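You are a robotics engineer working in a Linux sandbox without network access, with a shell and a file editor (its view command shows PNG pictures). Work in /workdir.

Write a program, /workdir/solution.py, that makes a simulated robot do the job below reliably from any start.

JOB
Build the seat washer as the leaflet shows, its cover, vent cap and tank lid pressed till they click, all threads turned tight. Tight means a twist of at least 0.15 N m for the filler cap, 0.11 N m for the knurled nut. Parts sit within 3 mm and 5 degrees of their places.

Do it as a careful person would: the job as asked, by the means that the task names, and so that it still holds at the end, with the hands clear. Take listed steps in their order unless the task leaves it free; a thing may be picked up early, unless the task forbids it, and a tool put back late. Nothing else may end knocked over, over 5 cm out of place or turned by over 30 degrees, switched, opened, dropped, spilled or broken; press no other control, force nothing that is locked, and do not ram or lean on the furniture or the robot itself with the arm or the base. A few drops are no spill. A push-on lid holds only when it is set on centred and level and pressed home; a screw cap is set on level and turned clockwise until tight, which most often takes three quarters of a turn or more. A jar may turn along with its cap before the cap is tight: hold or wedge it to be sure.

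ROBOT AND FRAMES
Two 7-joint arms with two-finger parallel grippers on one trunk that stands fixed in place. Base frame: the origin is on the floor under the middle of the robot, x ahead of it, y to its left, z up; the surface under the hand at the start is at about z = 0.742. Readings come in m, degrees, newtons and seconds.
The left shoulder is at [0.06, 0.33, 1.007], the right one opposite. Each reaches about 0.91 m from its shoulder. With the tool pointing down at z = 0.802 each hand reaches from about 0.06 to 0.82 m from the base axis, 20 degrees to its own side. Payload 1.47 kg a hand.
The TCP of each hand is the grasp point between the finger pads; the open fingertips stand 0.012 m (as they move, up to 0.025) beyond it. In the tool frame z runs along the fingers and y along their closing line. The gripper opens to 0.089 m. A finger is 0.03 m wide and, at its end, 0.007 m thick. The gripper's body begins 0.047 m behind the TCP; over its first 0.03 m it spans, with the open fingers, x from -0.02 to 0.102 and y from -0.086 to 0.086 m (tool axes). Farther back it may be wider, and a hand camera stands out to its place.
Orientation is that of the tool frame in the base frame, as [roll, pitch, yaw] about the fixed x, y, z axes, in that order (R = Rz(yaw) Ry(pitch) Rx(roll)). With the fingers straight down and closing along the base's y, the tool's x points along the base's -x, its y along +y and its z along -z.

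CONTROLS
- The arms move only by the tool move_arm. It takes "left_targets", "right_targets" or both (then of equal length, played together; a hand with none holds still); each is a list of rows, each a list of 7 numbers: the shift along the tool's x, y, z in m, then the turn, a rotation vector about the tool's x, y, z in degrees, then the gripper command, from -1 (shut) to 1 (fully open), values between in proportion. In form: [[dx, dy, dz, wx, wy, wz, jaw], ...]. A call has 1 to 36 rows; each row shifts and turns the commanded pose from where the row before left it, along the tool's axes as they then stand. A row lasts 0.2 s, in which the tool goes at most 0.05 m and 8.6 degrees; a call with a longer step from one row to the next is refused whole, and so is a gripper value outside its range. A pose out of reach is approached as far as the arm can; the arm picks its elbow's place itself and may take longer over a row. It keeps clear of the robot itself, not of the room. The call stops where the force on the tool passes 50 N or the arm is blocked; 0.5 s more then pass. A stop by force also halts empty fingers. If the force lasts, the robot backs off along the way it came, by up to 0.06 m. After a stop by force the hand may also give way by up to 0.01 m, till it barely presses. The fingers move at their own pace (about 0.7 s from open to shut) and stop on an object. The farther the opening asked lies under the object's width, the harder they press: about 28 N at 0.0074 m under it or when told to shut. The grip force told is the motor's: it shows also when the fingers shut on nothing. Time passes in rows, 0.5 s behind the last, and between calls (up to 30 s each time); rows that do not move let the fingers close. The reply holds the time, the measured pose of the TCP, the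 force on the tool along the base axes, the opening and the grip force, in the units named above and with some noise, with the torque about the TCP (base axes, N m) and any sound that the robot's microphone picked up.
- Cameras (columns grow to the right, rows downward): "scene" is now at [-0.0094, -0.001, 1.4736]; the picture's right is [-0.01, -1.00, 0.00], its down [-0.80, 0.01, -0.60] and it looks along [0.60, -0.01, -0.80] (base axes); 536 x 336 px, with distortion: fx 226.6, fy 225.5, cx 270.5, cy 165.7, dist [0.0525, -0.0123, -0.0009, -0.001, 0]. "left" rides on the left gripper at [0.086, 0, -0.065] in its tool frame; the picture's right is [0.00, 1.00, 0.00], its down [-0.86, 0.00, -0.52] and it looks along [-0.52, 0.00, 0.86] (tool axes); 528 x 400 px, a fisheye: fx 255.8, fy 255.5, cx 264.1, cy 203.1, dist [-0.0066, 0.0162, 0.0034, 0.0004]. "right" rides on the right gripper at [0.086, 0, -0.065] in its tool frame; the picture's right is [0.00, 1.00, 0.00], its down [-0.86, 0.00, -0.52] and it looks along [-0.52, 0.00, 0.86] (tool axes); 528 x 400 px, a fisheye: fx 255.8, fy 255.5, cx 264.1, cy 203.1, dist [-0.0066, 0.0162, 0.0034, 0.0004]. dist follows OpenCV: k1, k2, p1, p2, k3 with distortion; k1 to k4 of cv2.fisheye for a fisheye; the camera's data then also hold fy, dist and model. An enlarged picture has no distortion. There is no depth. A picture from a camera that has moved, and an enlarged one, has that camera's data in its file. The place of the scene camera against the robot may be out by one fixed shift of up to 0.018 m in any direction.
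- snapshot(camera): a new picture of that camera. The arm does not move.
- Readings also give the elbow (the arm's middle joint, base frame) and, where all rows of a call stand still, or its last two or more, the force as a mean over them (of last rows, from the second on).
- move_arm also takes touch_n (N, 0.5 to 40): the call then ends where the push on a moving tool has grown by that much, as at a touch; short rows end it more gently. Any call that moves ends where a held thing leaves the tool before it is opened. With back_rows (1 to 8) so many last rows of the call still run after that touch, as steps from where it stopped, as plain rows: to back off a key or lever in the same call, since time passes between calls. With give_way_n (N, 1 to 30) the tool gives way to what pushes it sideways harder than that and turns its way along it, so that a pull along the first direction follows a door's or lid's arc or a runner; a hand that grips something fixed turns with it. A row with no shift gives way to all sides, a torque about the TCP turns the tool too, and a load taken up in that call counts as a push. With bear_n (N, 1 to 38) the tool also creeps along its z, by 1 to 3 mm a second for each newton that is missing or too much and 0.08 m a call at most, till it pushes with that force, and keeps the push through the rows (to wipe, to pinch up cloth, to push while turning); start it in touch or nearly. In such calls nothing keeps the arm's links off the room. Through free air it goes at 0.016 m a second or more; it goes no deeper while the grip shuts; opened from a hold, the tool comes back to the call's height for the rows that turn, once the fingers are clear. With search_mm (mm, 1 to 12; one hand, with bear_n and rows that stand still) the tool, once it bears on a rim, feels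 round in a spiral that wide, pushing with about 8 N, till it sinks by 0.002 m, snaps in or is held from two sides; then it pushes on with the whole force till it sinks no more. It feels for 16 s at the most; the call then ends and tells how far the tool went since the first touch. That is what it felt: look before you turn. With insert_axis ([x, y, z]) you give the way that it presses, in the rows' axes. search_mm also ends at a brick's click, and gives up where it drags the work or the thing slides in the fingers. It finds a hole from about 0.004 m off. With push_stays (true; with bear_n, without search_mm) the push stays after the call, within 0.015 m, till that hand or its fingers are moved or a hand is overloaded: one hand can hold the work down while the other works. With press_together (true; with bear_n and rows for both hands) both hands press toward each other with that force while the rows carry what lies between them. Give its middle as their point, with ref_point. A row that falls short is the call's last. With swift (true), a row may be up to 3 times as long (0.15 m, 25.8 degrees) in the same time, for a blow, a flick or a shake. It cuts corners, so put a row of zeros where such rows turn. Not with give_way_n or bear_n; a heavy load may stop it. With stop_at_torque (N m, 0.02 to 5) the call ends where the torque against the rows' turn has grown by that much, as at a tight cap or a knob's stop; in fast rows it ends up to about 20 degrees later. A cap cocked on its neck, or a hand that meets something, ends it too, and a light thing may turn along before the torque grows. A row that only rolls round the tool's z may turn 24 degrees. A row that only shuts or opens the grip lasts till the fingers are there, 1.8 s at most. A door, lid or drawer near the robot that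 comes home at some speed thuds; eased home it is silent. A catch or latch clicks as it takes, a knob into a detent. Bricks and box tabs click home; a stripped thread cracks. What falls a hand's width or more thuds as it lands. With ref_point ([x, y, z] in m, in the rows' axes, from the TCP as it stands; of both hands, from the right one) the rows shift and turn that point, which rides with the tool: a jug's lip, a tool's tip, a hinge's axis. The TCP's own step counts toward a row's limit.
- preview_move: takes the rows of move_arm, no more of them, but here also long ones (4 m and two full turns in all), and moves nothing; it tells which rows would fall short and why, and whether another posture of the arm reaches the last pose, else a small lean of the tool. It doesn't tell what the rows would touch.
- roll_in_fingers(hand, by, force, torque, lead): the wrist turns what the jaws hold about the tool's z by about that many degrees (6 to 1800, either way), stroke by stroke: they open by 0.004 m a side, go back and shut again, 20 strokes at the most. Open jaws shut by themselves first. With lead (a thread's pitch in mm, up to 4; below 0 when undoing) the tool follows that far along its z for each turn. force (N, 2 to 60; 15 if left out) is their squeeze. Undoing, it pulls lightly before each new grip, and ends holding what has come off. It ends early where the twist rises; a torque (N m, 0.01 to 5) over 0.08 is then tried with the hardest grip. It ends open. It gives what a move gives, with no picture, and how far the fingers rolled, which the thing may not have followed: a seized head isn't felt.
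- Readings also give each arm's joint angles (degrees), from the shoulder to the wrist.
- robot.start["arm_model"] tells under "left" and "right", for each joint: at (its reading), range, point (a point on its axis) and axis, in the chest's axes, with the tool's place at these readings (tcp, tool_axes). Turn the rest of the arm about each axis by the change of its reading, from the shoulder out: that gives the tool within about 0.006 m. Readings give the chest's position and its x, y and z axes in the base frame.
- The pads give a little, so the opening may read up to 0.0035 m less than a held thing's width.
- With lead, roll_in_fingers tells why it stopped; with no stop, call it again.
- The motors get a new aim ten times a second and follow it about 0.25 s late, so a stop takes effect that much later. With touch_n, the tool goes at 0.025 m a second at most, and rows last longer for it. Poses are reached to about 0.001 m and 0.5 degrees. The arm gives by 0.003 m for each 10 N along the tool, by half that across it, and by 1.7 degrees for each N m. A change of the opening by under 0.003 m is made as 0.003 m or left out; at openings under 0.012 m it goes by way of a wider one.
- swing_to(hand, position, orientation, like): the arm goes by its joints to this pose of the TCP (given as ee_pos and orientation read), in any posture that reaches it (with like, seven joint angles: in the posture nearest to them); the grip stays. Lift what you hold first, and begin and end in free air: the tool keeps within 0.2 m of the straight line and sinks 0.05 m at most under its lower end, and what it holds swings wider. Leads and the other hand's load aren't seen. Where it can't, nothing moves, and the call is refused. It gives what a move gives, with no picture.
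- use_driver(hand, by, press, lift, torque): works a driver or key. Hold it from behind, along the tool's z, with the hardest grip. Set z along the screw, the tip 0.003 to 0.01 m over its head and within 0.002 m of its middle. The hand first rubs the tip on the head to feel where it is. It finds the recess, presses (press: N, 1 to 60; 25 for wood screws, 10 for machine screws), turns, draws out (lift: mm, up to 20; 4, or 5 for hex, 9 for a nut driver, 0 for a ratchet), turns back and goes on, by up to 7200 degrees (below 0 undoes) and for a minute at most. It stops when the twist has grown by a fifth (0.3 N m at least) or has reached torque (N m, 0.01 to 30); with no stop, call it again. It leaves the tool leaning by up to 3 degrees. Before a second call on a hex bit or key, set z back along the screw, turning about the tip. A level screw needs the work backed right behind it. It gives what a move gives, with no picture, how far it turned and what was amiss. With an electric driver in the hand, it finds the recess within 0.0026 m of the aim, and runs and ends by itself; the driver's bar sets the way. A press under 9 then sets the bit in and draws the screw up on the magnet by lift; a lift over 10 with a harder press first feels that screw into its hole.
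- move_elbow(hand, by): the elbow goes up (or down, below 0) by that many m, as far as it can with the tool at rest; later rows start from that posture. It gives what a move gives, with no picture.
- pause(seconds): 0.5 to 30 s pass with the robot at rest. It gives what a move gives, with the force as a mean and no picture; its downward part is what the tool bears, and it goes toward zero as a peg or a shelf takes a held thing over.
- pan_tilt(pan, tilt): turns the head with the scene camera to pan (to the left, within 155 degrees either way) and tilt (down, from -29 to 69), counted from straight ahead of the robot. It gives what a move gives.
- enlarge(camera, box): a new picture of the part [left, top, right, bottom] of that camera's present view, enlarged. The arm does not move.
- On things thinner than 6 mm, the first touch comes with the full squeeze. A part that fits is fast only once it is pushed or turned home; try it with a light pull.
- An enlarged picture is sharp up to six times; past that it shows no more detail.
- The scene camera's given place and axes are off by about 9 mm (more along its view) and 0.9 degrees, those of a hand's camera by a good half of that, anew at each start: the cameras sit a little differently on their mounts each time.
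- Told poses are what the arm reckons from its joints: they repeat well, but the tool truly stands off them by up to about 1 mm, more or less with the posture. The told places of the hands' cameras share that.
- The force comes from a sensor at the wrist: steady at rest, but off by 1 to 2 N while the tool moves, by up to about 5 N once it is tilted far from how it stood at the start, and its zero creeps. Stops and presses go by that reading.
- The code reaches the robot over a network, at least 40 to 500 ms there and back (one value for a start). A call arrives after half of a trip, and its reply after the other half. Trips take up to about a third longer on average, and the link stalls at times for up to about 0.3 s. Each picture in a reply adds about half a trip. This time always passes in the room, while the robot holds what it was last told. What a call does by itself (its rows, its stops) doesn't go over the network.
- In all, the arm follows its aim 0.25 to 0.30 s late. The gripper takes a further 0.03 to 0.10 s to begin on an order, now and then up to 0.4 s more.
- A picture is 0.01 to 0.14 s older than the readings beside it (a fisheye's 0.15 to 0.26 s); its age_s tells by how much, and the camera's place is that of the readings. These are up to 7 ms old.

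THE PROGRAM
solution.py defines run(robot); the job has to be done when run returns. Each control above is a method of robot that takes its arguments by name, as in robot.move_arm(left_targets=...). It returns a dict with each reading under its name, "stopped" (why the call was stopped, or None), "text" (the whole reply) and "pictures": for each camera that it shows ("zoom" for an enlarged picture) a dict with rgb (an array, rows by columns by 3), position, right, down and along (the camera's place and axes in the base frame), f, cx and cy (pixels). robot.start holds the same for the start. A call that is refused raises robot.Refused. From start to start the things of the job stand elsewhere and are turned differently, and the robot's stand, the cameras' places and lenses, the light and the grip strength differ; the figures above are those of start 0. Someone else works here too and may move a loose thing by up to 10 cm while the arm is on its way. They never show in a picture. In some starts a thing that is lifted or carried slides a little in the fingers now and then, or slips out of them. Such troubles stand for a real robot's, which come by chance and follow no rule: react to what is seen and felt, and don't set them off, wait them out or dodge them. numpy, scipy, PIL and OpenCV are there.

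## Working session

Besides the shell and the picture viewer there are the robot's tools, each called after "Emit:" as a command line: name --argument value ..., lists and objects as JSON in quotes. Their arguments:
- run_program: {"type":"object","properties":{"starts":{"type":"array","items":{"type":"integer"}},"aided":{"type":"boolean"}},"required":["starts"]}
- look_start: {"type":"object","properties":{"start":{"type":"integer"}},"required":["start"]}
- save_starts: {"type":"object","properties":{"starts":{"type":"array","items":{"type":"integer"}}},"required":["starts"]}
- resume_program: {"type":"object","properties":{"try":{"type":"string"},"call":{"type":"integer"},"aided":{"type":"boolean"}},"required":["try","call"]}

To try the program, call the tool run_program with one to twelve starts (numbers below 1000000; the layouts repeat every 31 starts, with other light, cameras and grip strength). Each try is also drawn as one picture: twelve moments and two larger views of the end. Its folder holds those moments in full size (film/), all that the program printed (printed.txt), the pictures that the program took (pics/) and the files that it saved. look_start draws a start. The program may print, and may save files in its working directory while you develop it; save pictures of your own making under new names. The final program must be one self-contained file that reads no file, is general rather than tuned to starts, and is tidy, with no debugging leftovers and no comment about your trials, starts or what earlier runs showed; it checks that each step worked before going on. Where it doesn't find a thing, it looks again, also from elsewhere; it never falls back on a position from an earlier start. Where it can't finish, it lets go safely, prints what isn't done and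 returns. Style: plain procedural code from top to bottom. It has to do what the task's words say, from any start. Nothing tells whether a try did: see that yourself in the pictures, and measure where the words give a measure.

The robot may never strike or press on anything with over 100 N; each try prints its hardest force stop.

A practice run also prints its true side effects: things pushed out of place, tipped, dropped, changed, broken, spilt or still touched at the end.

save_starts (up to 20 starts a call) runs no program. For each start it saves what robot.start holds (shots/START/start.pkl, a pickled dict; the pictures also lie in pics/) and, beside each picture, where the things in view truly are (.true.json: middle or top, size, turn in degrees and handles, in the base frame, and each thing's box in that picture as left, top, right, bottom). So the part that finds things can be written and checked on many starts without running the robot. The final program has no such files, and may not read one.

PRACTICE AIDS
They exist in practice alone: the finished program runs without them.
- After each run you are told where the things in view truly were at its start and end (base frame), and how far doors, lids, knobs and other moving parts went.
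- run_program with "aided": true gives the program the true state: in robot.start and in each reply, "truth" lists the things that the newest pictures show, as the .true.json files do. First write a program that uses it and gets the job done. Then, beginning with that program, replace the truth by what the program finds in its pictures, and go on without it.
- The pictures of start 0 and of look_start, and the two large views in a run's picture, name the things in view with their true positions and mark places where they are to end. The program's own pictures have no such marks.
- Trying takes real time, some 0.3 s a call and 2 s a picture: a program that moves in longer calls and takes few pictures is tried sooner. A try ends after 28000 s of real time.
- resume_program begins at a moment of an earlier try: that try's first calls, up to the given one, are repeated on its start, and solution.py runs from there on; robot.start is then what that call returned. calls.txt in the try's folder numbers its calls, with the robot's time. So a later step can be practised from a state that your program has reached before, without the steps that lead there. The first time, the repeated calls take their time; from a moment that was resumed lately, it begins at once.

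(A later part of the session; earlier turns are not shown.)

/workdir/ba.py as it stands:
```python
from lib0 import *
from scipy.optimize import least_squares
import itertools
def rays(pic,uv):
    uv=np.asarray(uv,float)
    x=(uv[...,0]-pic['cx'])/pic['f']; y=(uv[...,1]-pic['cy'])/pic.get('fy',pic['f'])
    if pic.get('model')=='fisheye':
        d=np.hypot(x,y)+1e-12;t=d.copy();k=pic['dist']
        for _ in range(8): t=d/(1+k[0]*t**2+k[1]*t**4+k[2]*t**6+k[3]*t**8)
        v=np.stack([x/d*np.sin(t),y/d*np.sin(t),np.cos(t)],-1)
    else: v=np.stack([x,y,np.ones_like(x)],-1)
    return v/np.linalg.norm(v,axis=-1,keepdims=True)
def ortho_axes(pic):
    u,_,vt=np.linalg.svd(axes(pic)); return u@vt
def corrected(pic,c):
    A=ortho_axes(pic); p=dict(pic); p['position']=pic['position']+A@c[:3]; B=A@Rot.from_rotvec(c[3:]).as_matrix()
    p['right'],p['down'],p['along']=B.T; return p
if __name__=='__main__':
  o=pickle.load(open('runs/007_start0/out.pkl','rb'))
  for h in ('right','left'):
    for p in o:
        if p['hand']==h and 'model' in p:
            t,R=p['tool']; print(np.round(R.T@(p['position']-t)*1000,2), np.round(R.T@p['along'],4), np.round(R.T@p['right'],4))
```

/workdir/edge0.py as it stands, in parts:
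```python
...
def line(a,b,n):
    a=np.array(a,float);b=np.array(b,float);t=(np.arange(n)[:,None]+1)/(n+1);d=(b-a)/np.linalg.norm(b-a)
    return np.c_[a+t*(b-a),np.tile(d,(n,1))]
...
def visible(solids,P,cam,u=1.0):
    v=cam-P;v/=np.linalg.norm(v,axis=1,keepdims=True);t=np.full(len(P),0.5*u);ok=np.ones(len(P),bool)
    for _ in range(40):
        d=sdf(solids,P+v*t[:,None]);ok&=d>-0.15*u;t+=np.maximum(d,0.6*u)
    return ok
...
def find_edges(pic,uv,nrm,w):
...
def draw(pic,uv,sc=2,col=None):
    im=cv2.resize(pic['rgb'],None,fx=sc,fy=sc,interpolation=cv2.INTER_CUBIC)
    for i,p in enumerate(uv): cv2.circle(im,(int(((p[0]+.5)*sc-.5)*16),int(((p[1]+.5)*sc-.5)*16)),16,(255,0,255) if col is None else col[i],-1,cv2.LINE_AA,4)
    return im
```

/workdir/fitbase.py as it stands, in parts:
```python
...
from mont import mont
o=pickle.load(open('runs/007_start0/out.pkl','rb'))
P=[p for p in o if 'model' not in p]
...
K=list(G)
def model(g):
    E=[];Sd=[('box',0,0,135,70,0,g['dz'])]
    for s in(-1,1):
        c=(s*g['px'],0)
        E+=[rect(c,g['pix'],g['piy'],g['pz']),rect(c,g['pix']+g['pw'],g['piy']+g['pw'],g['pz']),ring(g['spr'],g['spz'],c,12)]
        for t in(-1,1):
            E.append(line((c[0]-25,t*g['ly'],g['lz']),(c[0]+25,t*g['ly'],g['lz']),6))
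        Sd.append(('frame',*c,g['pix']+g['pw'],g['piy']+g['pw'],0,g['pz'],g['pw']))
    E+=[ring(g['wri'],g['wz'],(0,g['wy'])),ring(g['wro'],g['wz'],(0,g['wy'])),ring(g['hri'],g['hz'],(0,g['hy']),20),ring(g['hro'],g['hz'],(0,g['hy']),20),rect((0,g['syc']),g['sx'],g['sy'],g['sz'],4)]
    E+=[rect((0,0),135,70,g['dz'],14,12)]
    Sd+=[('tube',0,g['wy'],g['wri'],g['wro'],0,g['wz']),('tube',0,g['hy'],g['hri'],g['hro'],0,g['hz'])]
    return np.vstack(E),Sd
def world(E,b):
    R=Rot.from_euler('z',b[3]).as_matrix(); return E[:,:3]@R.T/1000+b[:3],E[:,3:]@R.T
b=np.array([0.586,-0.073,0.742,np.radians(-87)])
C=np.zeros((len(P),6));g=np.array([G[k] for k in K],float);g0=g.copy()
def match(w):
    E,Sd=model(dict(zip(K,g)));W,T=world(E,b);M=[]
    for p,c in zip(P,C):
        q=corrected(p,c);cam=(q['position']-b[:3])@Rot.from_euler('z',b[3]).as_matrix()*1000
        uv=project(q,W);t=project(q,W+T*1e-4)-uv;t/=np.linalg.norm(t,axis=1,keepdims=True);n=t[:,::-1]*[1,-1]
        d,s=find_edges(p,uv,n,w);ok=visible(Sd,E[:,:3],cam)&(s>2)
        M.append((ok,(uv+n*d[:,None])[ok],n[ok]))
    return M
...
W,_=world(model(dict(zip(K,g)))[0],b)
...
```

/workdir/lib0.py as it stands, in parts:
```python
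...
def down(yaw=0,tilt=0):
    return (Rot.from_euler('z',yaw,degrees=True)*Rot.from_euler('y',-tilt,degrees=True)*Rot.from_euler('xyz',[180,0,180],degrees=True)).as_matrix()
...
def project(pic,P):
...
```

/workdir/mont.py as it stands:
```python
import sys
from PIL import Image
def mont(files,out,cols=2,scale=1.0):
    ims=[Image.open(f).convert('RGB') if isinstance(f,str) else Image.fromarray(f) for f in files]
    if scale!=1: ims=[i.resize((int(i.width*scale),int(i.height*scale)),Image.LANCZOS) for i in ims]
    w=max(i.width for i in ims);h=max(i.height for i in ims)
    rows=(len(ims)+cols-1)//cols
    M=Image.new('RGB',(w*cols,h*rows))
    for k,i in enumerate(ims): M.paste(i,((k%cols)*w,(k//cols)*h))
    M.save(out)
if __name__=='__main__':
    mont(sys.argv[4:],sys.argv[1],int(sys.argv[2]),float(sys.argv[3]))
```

View /workdir/v.png

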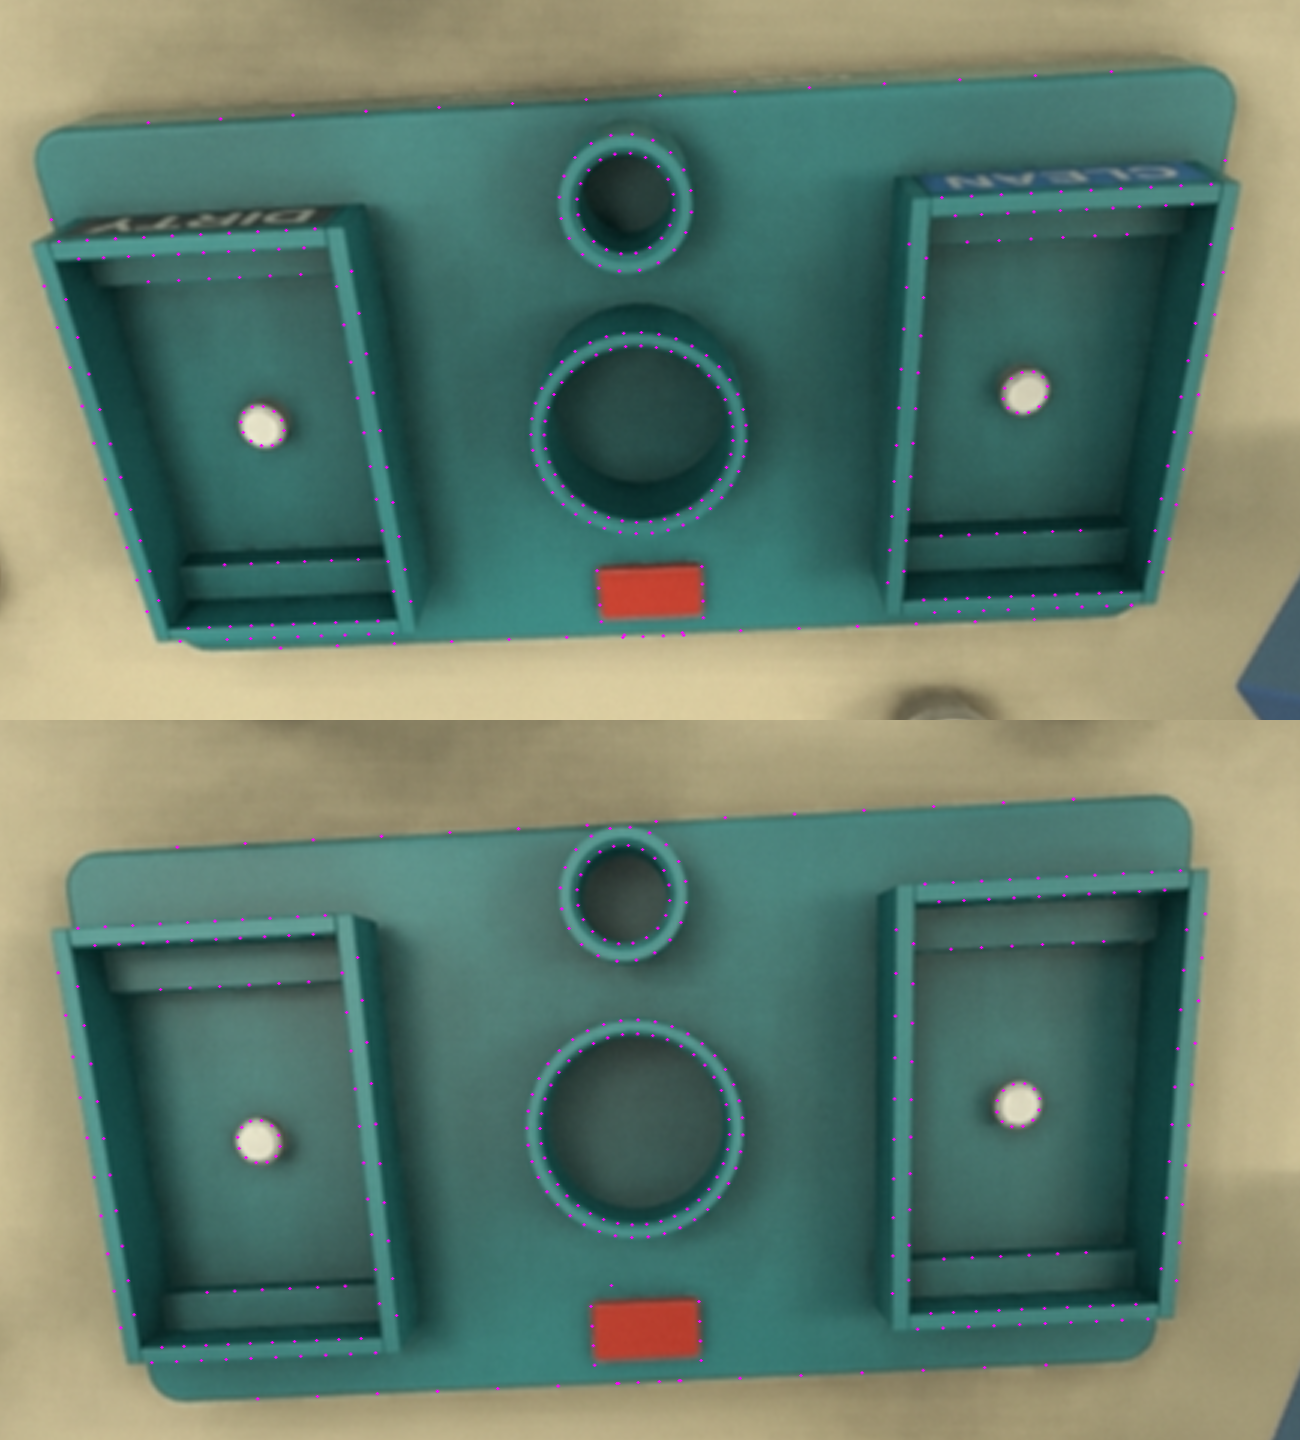

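```bash
cd /workdir
python3 - <<'E'
import pickle,numpy as np,glob
from mont import mont
o=pickle.load(open('runs/009_start1/out.pkl','rb'))
s=[v['rgb'] for v in o if v['tag']=='survey']
mont([s[i] for i in (1,4,5,0,3,2)],'v.png',3,0.9)
print([(v['f'],v['cx'],v['cy']) for v in o[:3]])
E
```

```text
[(300.6, 264.1, 374.4), (335.3, 264.1, 87.5), (953.7, 264.1, 90.6)]
```

View /workdir/v.png

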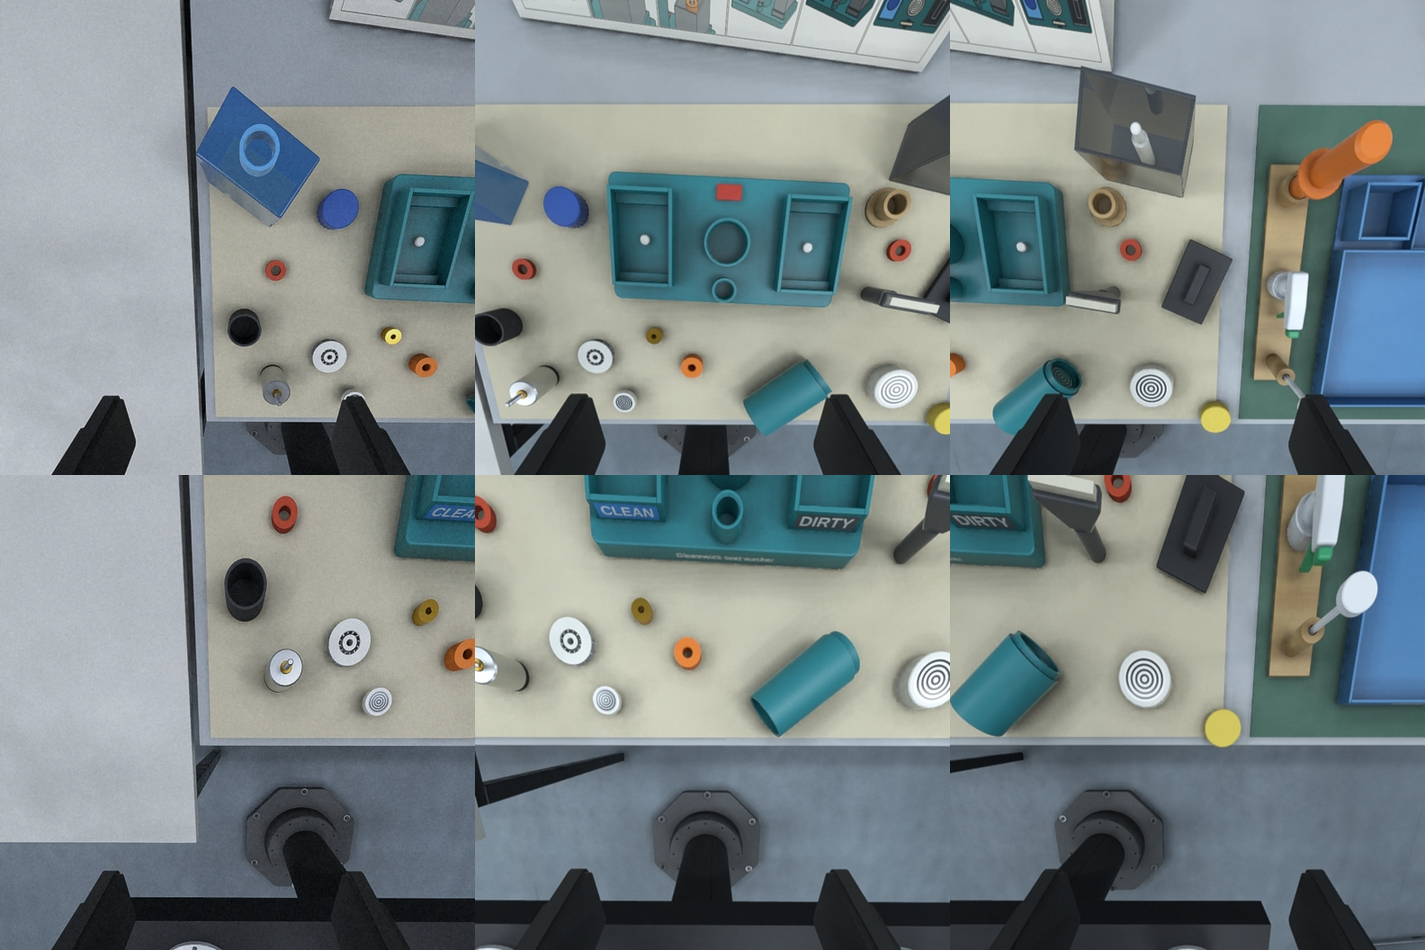

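```bash
cd /workdir
cat > rollcal.py <<'E'
from edge0 import *
from mont import mont
import json
G={'px': 94.11, 'pix': 30.12, 'piy': 47.03, 'pw': 3.83, 'pz': 48.0, 'dz': 22.5, 'wri': 22.05, 'wro': 25.14, 'wz': 47.8, 'wy': 0, 'hri': 10.47, 'hro': 14.12, 'hz': 44.97, 'hy': -52.05, 'sx': 13, 'sy': 7.5, 'syc': 50, 'sz': 25, 'spr': 5.33, 'spz': 30.1, 'ly': 37.37, 'lz': 32.2}
src=open('fitbase.py').read();exec(src[src.index('def model'):src.index('b=np.array')])
out={}
for st in(0,10):
  o=pickle.load(open(f'runs/009_start{st}/out.pkl','rb'))
  for h in('left','right'):
    P=[p for p in o if p['tag']=='roll' and p['hand']==h]
    tr=[t for t in P[0]['truth'] if t['name']=='washer base'][0]
    b=np.array([*tr['centre'][:2],0.742,np.radians(tr['yaw'])])
    for p in P:
        t,R=p['tool'];p['position']=t+R@np.array([.0863,0,-.0644]);p['along']=R@np.array([-.5173,0,.8558]);p['right']=R[:,1];p['down']=np.cross(p['along'],p['right'])
    E,Sd=model(G);W,T=world(E,b);C=np.zeros((len(P),6));M=[]
    for i,p in enumerate(P):
        def meas(c,w):
            q=corrected(p,c);uv=project(q,W);t=project(q,W+T*1e-4)-uv;t/=np.linalg.norm(t,axis=1,keepdims=True);n=t[:,::-1]*[1,-1]
            d,s=find_edges(p,uv,n,w);return uv+n*d[:,None],n,s,d,uv
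        ok=visible(Sd,E[:,:3],(p['position']-b[:3])@Rot.from_euler('z',b[3]).as_matrix()*1000)
        best=max((np.minimum(meas(np.array([a,c,e,0,0,0])/1000,1.5)[2][ok],10).mean(),a,c,e) for a in np.arange(-10,10.1,1) for c in np.arange(-10,10.1,1) for e in(-5,0,5))
        C[i,:3]=np.array(best[1:])/1000
        for w in(3,3,2,2,2,1.5):
            uv,n,s,d,u0=meas(C[i],w);k=ok&(s>2)&(u0>3).all(1)&(u0<524).all(1)
            C[i]=least_squares(lambda c:((project(corrected(p,c),W[k])-uv[k])*n[k]).sum(1),C[i],loss='cauchy',f_scale=0.4,x_scale=.001).x
        M.append((k,uv[k],n[k]));print(k.sum(),np.median(abs(d[k])).round(2),(C[i,:3]*1000).round(2),np.degrees(C[i,3:]).round(2))
    def res(x):
        bb=np.r_[x[0],x[1],0.742,x[2]];W,_=world(E,bb);e=x[9:].reshape(-1,6)
        return np.concatenate([((project(corrected(p,x[3:9]+e[i]),W[M[i][0]])-M[i][1])*M[i][2]).sum(1) for i,p in enumerate(P)]+[e[:,:3].ravel()/0.0004*0.5,e[:,3:].ravel()/0.001*0.5,[(x[2]-b[3])*100]])
    x=least_squares(res,np.r_[b[[0,1,3]],C.mean(0),(C-C.mean(0)).ravel()],x_scale=.001).x
    print(st,h,x[:3],(x[3:6]*1000).round(2),np.degrees(x[6:9]).round(2),'resid mm',(x[9:].reshape(-1,6)[:,:3].std(0)*1000).round(2));out[st,h]=x[3:9]
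pickle.dump(out,open('rollcal.pkl','wb'))
o=pickle.load(open(f'runs/009_start10/out.pkl','rb'))
f=[p for p in o if p['tag']=='finger']
g=lambda im:(np.sqrt(im/255.)*255).astype(np.uint8)
mont([cv2.resize(g(f[0]['rgb'])[130:400,20:290],None,fx=2.4,fy=2.4,interpolation=cv2.INTER_CUBIC),cv2.resize(g(f[1]['rgb'])[130:528,:398],None,fx=1.63,fy=1.63,interpolation=cv2.INTER_CUBIC)],'v.png',2)
E
time python3 rollcal.py
```

```text
343 0.23 [ 1.42  5.06 -7.78] [0.3  0.35 0.19]
345 0.15 [ 1.66  3.95 -8.31] [0.36 0.14 0.18]
372 0.16 [ 2.19  3.89 -8.76] [0.58 0.27 0.26]
360 0.22 [ 1.88  3.45 -7.9 ] [0.34 0.66 0.48]
0 left [ 0.5851 -0.0737 -1.5183] [ 2.01  4.25 -8.07] [0.41 0.32 0.26] resid mm [0.11 0.14 0.12]
358 0.21 [ 4.03  1.3  -0.62] [-0.61 -0.42 -0.36]
372 0.16 [ 2.98  1.46 -0.52] [-0.64 -0.45 -0.41]
342 0.15 [ 2.12  0.75 -1.01] [-0.54 -0.42 -0.35]
349 0.18 [ 3.63  0.05 -1.57] [-0.53 -0.52 -0.51]
0 right [ 0.5865 -0.0739 -1.5184] [ 3.27  0.89 -0.9 ] [-0.56 -0.44 -0.4 ] resid mm [0.09 0.07 0.04]
357 0.16 [-3.25 -0.61  1.65] [-0.03 -0.05 -0.63]
340 0.17 [-1.77 -0.98  1.92] [-0.06 -0.25 -0.73]
373 0.12 [-2.2  -0.42  2.42] [-0.05 -0.16 -0.62]
366 0.17 [-2.24 -0.47  2.17] [-0.11 -0.22 -0.6 ]
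10 left [ 0.5789 -0.0736 -1.5534] [-2.43 -0.57  2.09] [-0.06 -0.17 -0.64] resid mm [0.13 0.11 0.14]
369 0.21 [-2.37  4.92 -1.58] [-0.09  0.29 -0.67]
375 0.16 [-1.54  4.28 -1.82] [-0.01  0.21 -0.58]
340 0.15 [-0.86  4.35 -1.86] [-0.12  0.3  -0.55]
351 0.17 [-0.92  5.56 -1.03] [-0.05  0.27 -0.65]
10 right [ 0.5782 -0.0736 -1.5533] [-1.5   4.83 -1.5 ] [-0.08  0.27 -0.61] resid mm [0.04 0.05 0.09]
real	0m24.546s
user	0m24.907s
sys	0m0.124s
```

View /workdir/v.png

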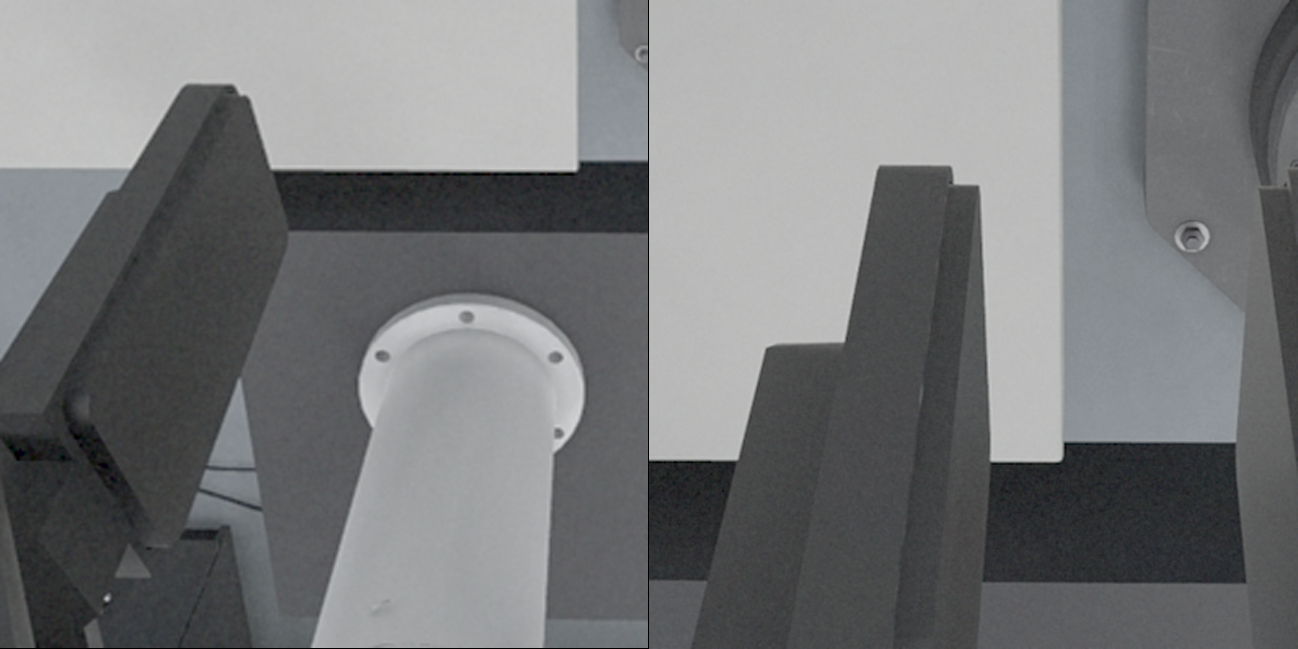

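```bash
cd /workdir; cat > fitfinger.py <<'E'
from edge0 import *
from mont import mont
rc=pickle.load(open('rollcal.pkl','rb'))
o=pickle.load(open('runs/008_start0/out.pkl','rb'))[3:]
sets={(0,'left'):o}
for st in(0,10):
  oo=pickle.load(open(f'runs/009_start{st}/out.pkl','rb'))
  for h in('left','right'): sets.setdefault((st,h),[]).extend([p for p in oo if p['tag']=='finger' and p['hand']==h][1:])
def tip(g): return 120.1+np.sqrt(55**2-(g/2-9)**2)-150
G=dict(w1=15.5,t1=6.7,d=0.8,w2=14.8,w3=9,d3=9,t2=12,d1=0.0,dy=0.0,w7=14.8)
K=list(G)
def model(q,gap):
    g=gap/2+q['dy'];T=tip(gap);E=[]
    for s in(-1,1):
        E+=[line((q['w1'],s*(g+2.5),T-q['d1']),(q['w1'],s*(g+6),T-q['d1']),6),line((q['w1'],s*(g+q['t1']),T-2),(q['w1'],s*(g+q['t1']),T-(12 if gap<60 else 12)),8),
         line((12,s*g,T-q['d']),(-12,s*g,T-q['d']),12),line((-q['w2'],s*g,T-3),(-q['w2'],s*g,T-30),12)]
        if gap<60: E+=[line((q['w3'],s*(g+8.5),T-q['d3']),(q['w3'],s*(g+11),T-q['d3']),4),line((q['w3'],s*(g+q['t2']),T-q['d3']-2),(q['w3'],s*(g+q['t2']),T-q['d3']-14),8)]
        else: E+=[line((q['w1'],s*(g+q['t1']),T-20),(q['w1'],s*(g+q['t1']),T-33),6)]
        if gap<30: E+=[line((q['w7'],s*(g+.2),T-q['d']),(q['w7'],s*(g+1.4),T-q['d']),3)]
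    return np.vstack(E)
for P in sets.values():
  for p in P: p['position']=np.array([.0863,0,-.0644]);p['along']=np.array([-.5173,0,.8558]);p['right']=np.array([0,1.,0]);p['down']=np.cross(p['along'],p['right'])
keys=list(sets);C=np.array([rc[k] for k in keys]);C0=C.copy();g=np.array([G[k] for k in K]);g0=g.copy()
for it,w in enumerate((8,6,5,4,3,2,2)):
    M=[]
    for i,k in enumerate(keys):
        for p in sets[k][:4 if it<3 else 9]:
            if it<3 and i>0: continue
            E=model(dict(zip(K,g)),p['gap']*1000);W=E[:,:3]/1000;q=corrected(p,C[i]);uv=project(q,W);t=project(q,W+E[:,3:]*1e-4)-uv;t/=np.linalg.norm(t,axis=1,keepdims=True);n=t[:,::-1]*[1,-1]
            d,s=find_edges(p,uv,n,round(w*(p['f']/350)*(2 if it==3 else 1)));M.append((i,p,uv+n*d[:,None],n,s>4))
    def res(x):
        c=x[len(K):].reshape(-1,6)
        return np.concatenate([((project(corrected(p,c[i]),model(dict(zip(K,x)),p['gap']*1000)[:,:3]/1000)-uv)*n).sum(1)*ok for i,p,uv,n,ok in M]+[(x[:len(K)]-g0)*0.1,[(x[K.index('d1')]-0.2)*30],(c-C0)[:,3:].ravel()/0.001*0.5,(c-C0)[:,:3].ravel()/0.001*0.3])
    x=least_squares(res,np.r_[g,C.ravel()],loss='soft_l1',f_scale=0.3,x_scale=np.r_[g*0+1,C.ravel()*0+.001],max_nfev=15).x;g=x[:len(K)];C=x[len(K):].reshape(-1,6)
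print(dict(zip(K,g.round(2).tolist())),np.median(abs(res(x))))
A=ortho_axes(p)
print(np.c_[(C-C0)[:,:3]@A.T*1000,np.degrees((C-C0)[:,3:])].round(2))
mont([draw(p,project(corrected(p,C[i]),model(dict(zip(K,g)),p['gap']*1000)[:,:3]/1000),1)[130:] for i,p,*_ in [M[j] for j in(0,3,5,9)]],'v.png',2)
E
time python3 fitfinger.py
```

```text
{'w1': 15.08, 't1': 7.02, 'd': -0.61, 'w2': 15.07, 'w3': 6.14, 'd3': 2.87, 't2': 14.26, 'd1': 0.2, 'dy': 0.03, 'w7': 12.72} 0.19666765096578087
[[-0.59 -0.57  3.84  0.01  0.21 -0.28]
 [-0.6  -0.24  2.64  0.02  0.01 -0.13]
 [-0.73 -0.03  2.82  0.01 -0.01  0.26]
 [-0.9   0.49  3.18  0.04 -0.24  0.39]]
real	0m6.446s
user	0m11.403s
sys	0m0.140s
```

View /workdir/v.png

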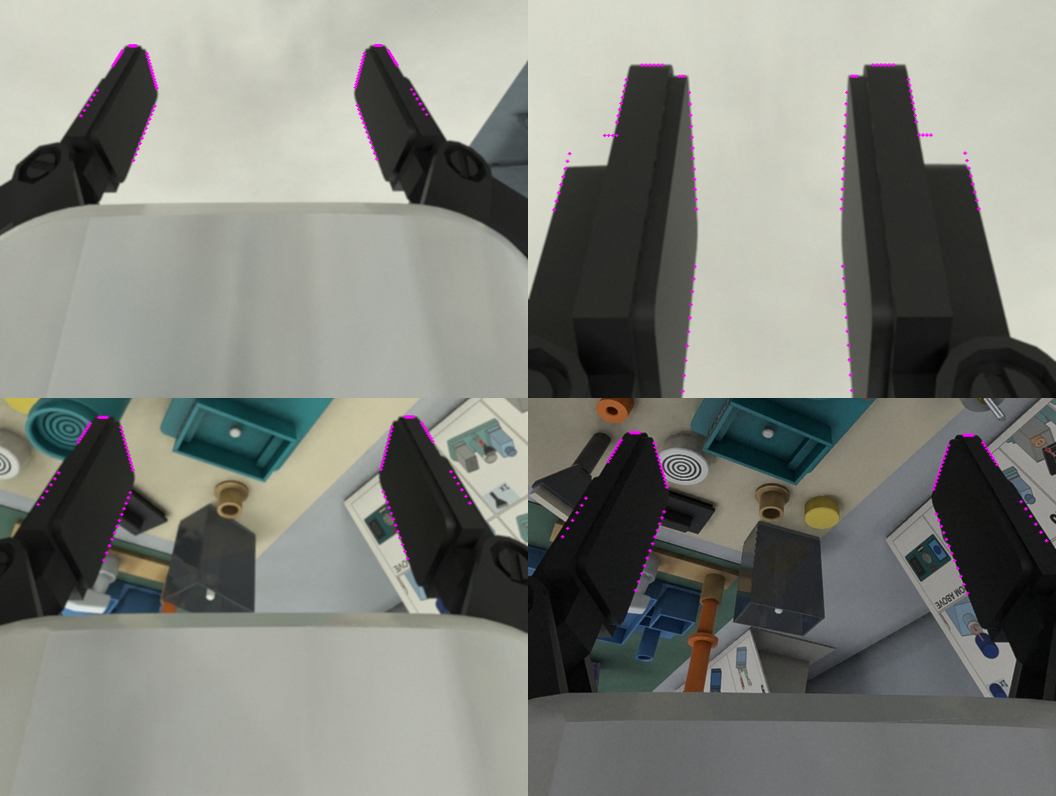

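```bash
cd /workdir; cat > scalecheck.py <<'E'
from edge0 import *
G={'px': 94.11, 'pix': 30.12, 'piy': 47.03, 'pw': 3.83, 'pz': 48.0, 'dz': 22.5, 'wri': 22.05, 'wro': 25.14, 'wz': 47.8, 'wy': 0, 'hri': 10.47, 'hro': 14.12, 'hz': 44.97, 'hy': -52.05, 'sx': 13, 'sy': 7.5, 'syc': 50, 'sz': 25, 'spr': 5.33, 'spz': 30.1, 'ly': 37.37, 'lz': 32.2}
src=open('fitbase.py').read();exec(src[src.index('def model'):src.index('b=np.array')])
rc=pickle.load(open('rollcal.pkl','rb'))
for st in(0,10):
  o=pickle.load(open(f'runs/009_start{st}/out.pkl','rb'))
  if st==0: o+=[dict(p,tag='x') for p in pickle.load(open('runs/007_start0/out.pkl','rb')) if 'model' not in p]
  for h in('left','right'):
    P=[p for p in o if p['tag']!='finger' and p['hand']==h]
    tr=[t for t in P[0]['truth'] if t['name']=='washer base'][0]
    b=np.array([*tr['centre'][:2],0.742,np.radians(tr['yaw'])])
    for p in P:
        t,R=p['tool'];p['position']=t+R@np.array([.0863,0,-.0644]);p['along']=R@np.array([-.5173,0,.8558]);p['right']=R[:,1];p['down']=np.cross(p['along'],p['right'])
    E,Sd=model(G);W,T=world(E,b);C=np.tile(rc[st,h],(len(P),1));M=[];Q=[]
    for i,p in enumerate(P):
        ok=visible(Sd,E[:,:3],(p['position']-b[:3])@Rot.from_euler('z',b[3]).as_matrix()*1000)
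        for w in(4,3,2,2,2,1.5):
            q=corrected(p,C[i]);u0=project(q,W);t=project(q,W+T*1e-4)-u0;t/=np.linalg.norm(t,axis=1,keepdims=True);n=t[:,::-1]*[1,-1]
            d,s=find_edges(p,u0,n,w);uv=u0+n*d[:,None];k=ok&(s>2)&(u0>3).all(1)&(u0<524).all(1)
            C[i]=least_squares(lambda c:np.r_[((project(corrected(p,c),W[k])-uv[k])*n[k]).sum(1),(c-rc[st,h])*200],C[i],loss='cauchy',f_scale=0.4,x_scale=.001).x
        if k.sum()>150 and np.median(abs(d[k]))<0.3: M.append((k,uv[k],n[k]));Q.append(p)
    def res(x):
        bb=np.r_[x[0],x[1],0.742,x[2]];W,_=world(E*[1+x[9],1+x[9],1+x[9],1,1,1],bb);e=x[11:].reshape(-1,6)
        return np.concatenate([((project(dict(corrected(p,x[3:9]+e[i]),f=p['f']*(1+x[10])),W[M[i][0]])-M[i][1])*M[i][2]).sum(1) for i,p in enumerate(Q)]+[e[:,:3].ravel()/0.0005*0.5,e[:,3:].ravel()/0.001*0.5])
    r=least_squares(res,np.r_[b[[0,1,3]],rc[st,h],0,0,np.zeros(6*len(Q))],x_scale=.001,loss='soft_l1',f_scale=0.5);x=r.x
    A=np.array([[0,1,0],[-.8558,0,-.5173],[-.5173,0,.8558]]).T
    print(st,h,len(Q),x[:3],'tool-frame shift',(A@x[3:6]*1000).round(2),'was',(A@rc[st,h][:3]*1000).round(2),np.degrees(x[6:9]).round(2),'scale,f',x[9:11],(x[11:].reshape(-1,6)[:,:3].std(0)*1000).round(2))
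E
time python3 scalecheck.py
```

```text
0 left 10 [ 0.5855 -0.074  -1.5201] tool-frame shift [  1.35   2.04 -11.  ] was [ 0.54  2.01 -9.11] [0.4  0.33 0.31] scale,f [ 0.0066 -0.0002] [0.18 0.28 0.37]
0 right 15 [ 0.5864 -0.0739 -1.5164] tool-frame shift [ 0.29  3.09 -2.04] was [-0.3   3.27 -1.23] [-0.59 -0.33 -0.5 ] scale,f [0.0011 0.002 ] [0.15 0.14 0.24]
10 left 4 [ 0.5764 -0.0769 -1.6111] tool-frame shift [ 0.28  2.59 -0.6 ] was [-0.59 -2.43  2.08] [-0.04 -1.89  2.18] scale,f [ 0.0101 -0.0004] [0.09 0.09 0.15]
10 right 6 [ 0.5786 -0.0741 -1.5614] tool-frame shift [-3.15 -0.81 -4.08] was [-3.36 -1.5  -3.78] [-0.08  0.02 -0.2 ] scale,f [0.0006 0.0007] [0.06 0.05 0.11]
real	0m5.319s
user	0m8.610s
sys	0m0.148s
```

```bash
cd /workdir; python3 - <<'E'
s=open('fitfinger.py').read()
a=s.index('G=dict');b=s.index('for P in sets')
s=s[:a]+'''G=dict(w1=16,t1=7,d=1.0,w2=15,w3=9,t2=13.5,we=14.9,dy=0.0,w7=13.9,wf=15)
K=list(G)
def model(q,gap):
    g=gap/2+q['dy'];T=tip(gap);E=[]
    for s in(-1,1):
        E+=[line((q['we'],s*(g+3),T),(q['we'],s*(g+6.5),T),6),line((q['w1'],s*(g+q['t1']),T-2),(q['w1'],s*(g+q['t1']),T-13),8),
         line((12,s*g,T-q['d']),(-12,s*g,T-q['d']),12),line((-q['w2'],s*g,T-4),(-q['w2'],s*g,T-32),12)]
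        if gap<60: E+=[line((q['w3'],s*(g+q['t2']),T-11),(q['w3'],s*(g+q['t2']),T-24),8)]
        if gap<30: E+=[line((q['w7'],s*(g+.2),T-q['d']),(q['w7'],s*(g+1.6),T-q['d']),3)]
    return np.vstack(E)
'''+s[b:]
s=s.replace("(x[K.index('d1')]-0.2)*30]","(x[K.index('d')]-1)*30]").replace("(c-C0)[:,3:].ravel()/0.001*0.5,(c-C0)[:,:3].ravel()/0.001*0.3","((c-C0)[:,3:]@A.T*[1,1,0.05]).ravel()/0.001*WR,((c-C0)[:,:3]@A.T*[1,1,0.05]).ravel()/0.001*WR*2").replace("keys=list(sets)","A=ortho_axes(p);import sys;WR=float(sys.argv[1]);keys=list(sets)").replace("np.degrees((C-C0)[:,3:])]","np.degrees((C-C0)[:,3:]@A.T)]")
open('fitfinger.py','w').write(s)
E
python3 fitfinger.py 0.05;python3 fitfinger.py 0.6
```

```text
{'w1': 15.82, 't1': 7.01, 'd': 1.0, 'w2': 14.24, 'w3': 6.79, 't2': 14.31, 'we': 14.37, 'dy': 0.02, 'w7': 13.42, 'wf': 15.0} 0.2509491287583542
[[ 0.83 -0.68  3.06 -0.06 -0.51 -0.39]
 [ 0.4  -0.25  1.47  0.06 -0.21 -0.13]
 [ 0.49  0.11  1.92 -0.07 -0.39  0.27]
 [ 0.32  0.58  2.13  0.03 -0.35  0.48]]
{'w1': 15.68, 't1': 7.03, 'd': 0.99, 'w2': 14.39, 'w3': 6.69, 't2': 14.32, 'we': 14.33, 'dy': 0.03, 'w7': 13.38, 'wf': 15.0} 0.26092703990926547
[[ 0.14 -0.6   2.37 -0.03 -0.06 -0.37]
 [ 0.06 -0.28  1.15  0.05 -0.   -0.14]
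 [-0.02  0.18  1.33 -0.04 -0.01  0.28]
 [-0.18  0.53  1.65  0.01 -0.02  0.47]]
```

```bash
cd /workdir; sed -i 's/(x\[K.index(.d.)\]-1)\*30\]/0]/; s/\[1,1,0.05\]).ravel()\/0.001\*WR\*2/[1,1,0.3]).ravel()\/0.001*WR*2/' fitfinger.py; sed -i "s/line((q\['we'\],s\*(g+3),T),(q\['we'\],s\*(g+6.5),T),6)/line((q['we'],s*(g+3),T-q['d']+1),(q['we'],s*(g+6.5),T-q['d']+1),6)/" fitfinger.py; python3 fitfinger.py 0.8
```

```text
{'w1': 15.65, 't1': 7.03, 'd': 2.51, 'w2': 14.38, 'w3': 6.73, 't2': 14.29, 'we': 14.32, 'dy': 0.03, 'w7': 13.37, 'wf': 15.0} 0.2694106601040533
[[ 0.08 -0.56  0.76 -0.02 -0.01 -0.36]
 [ 0.08 -0.28 -0.38  0.03 -0.   -0.12]
 [-0.01  0.14 -0.22 -0.05 -0.01  0.26]
 [-0.19  0.53  0.1   0.01 -0.01  0.47]]
```

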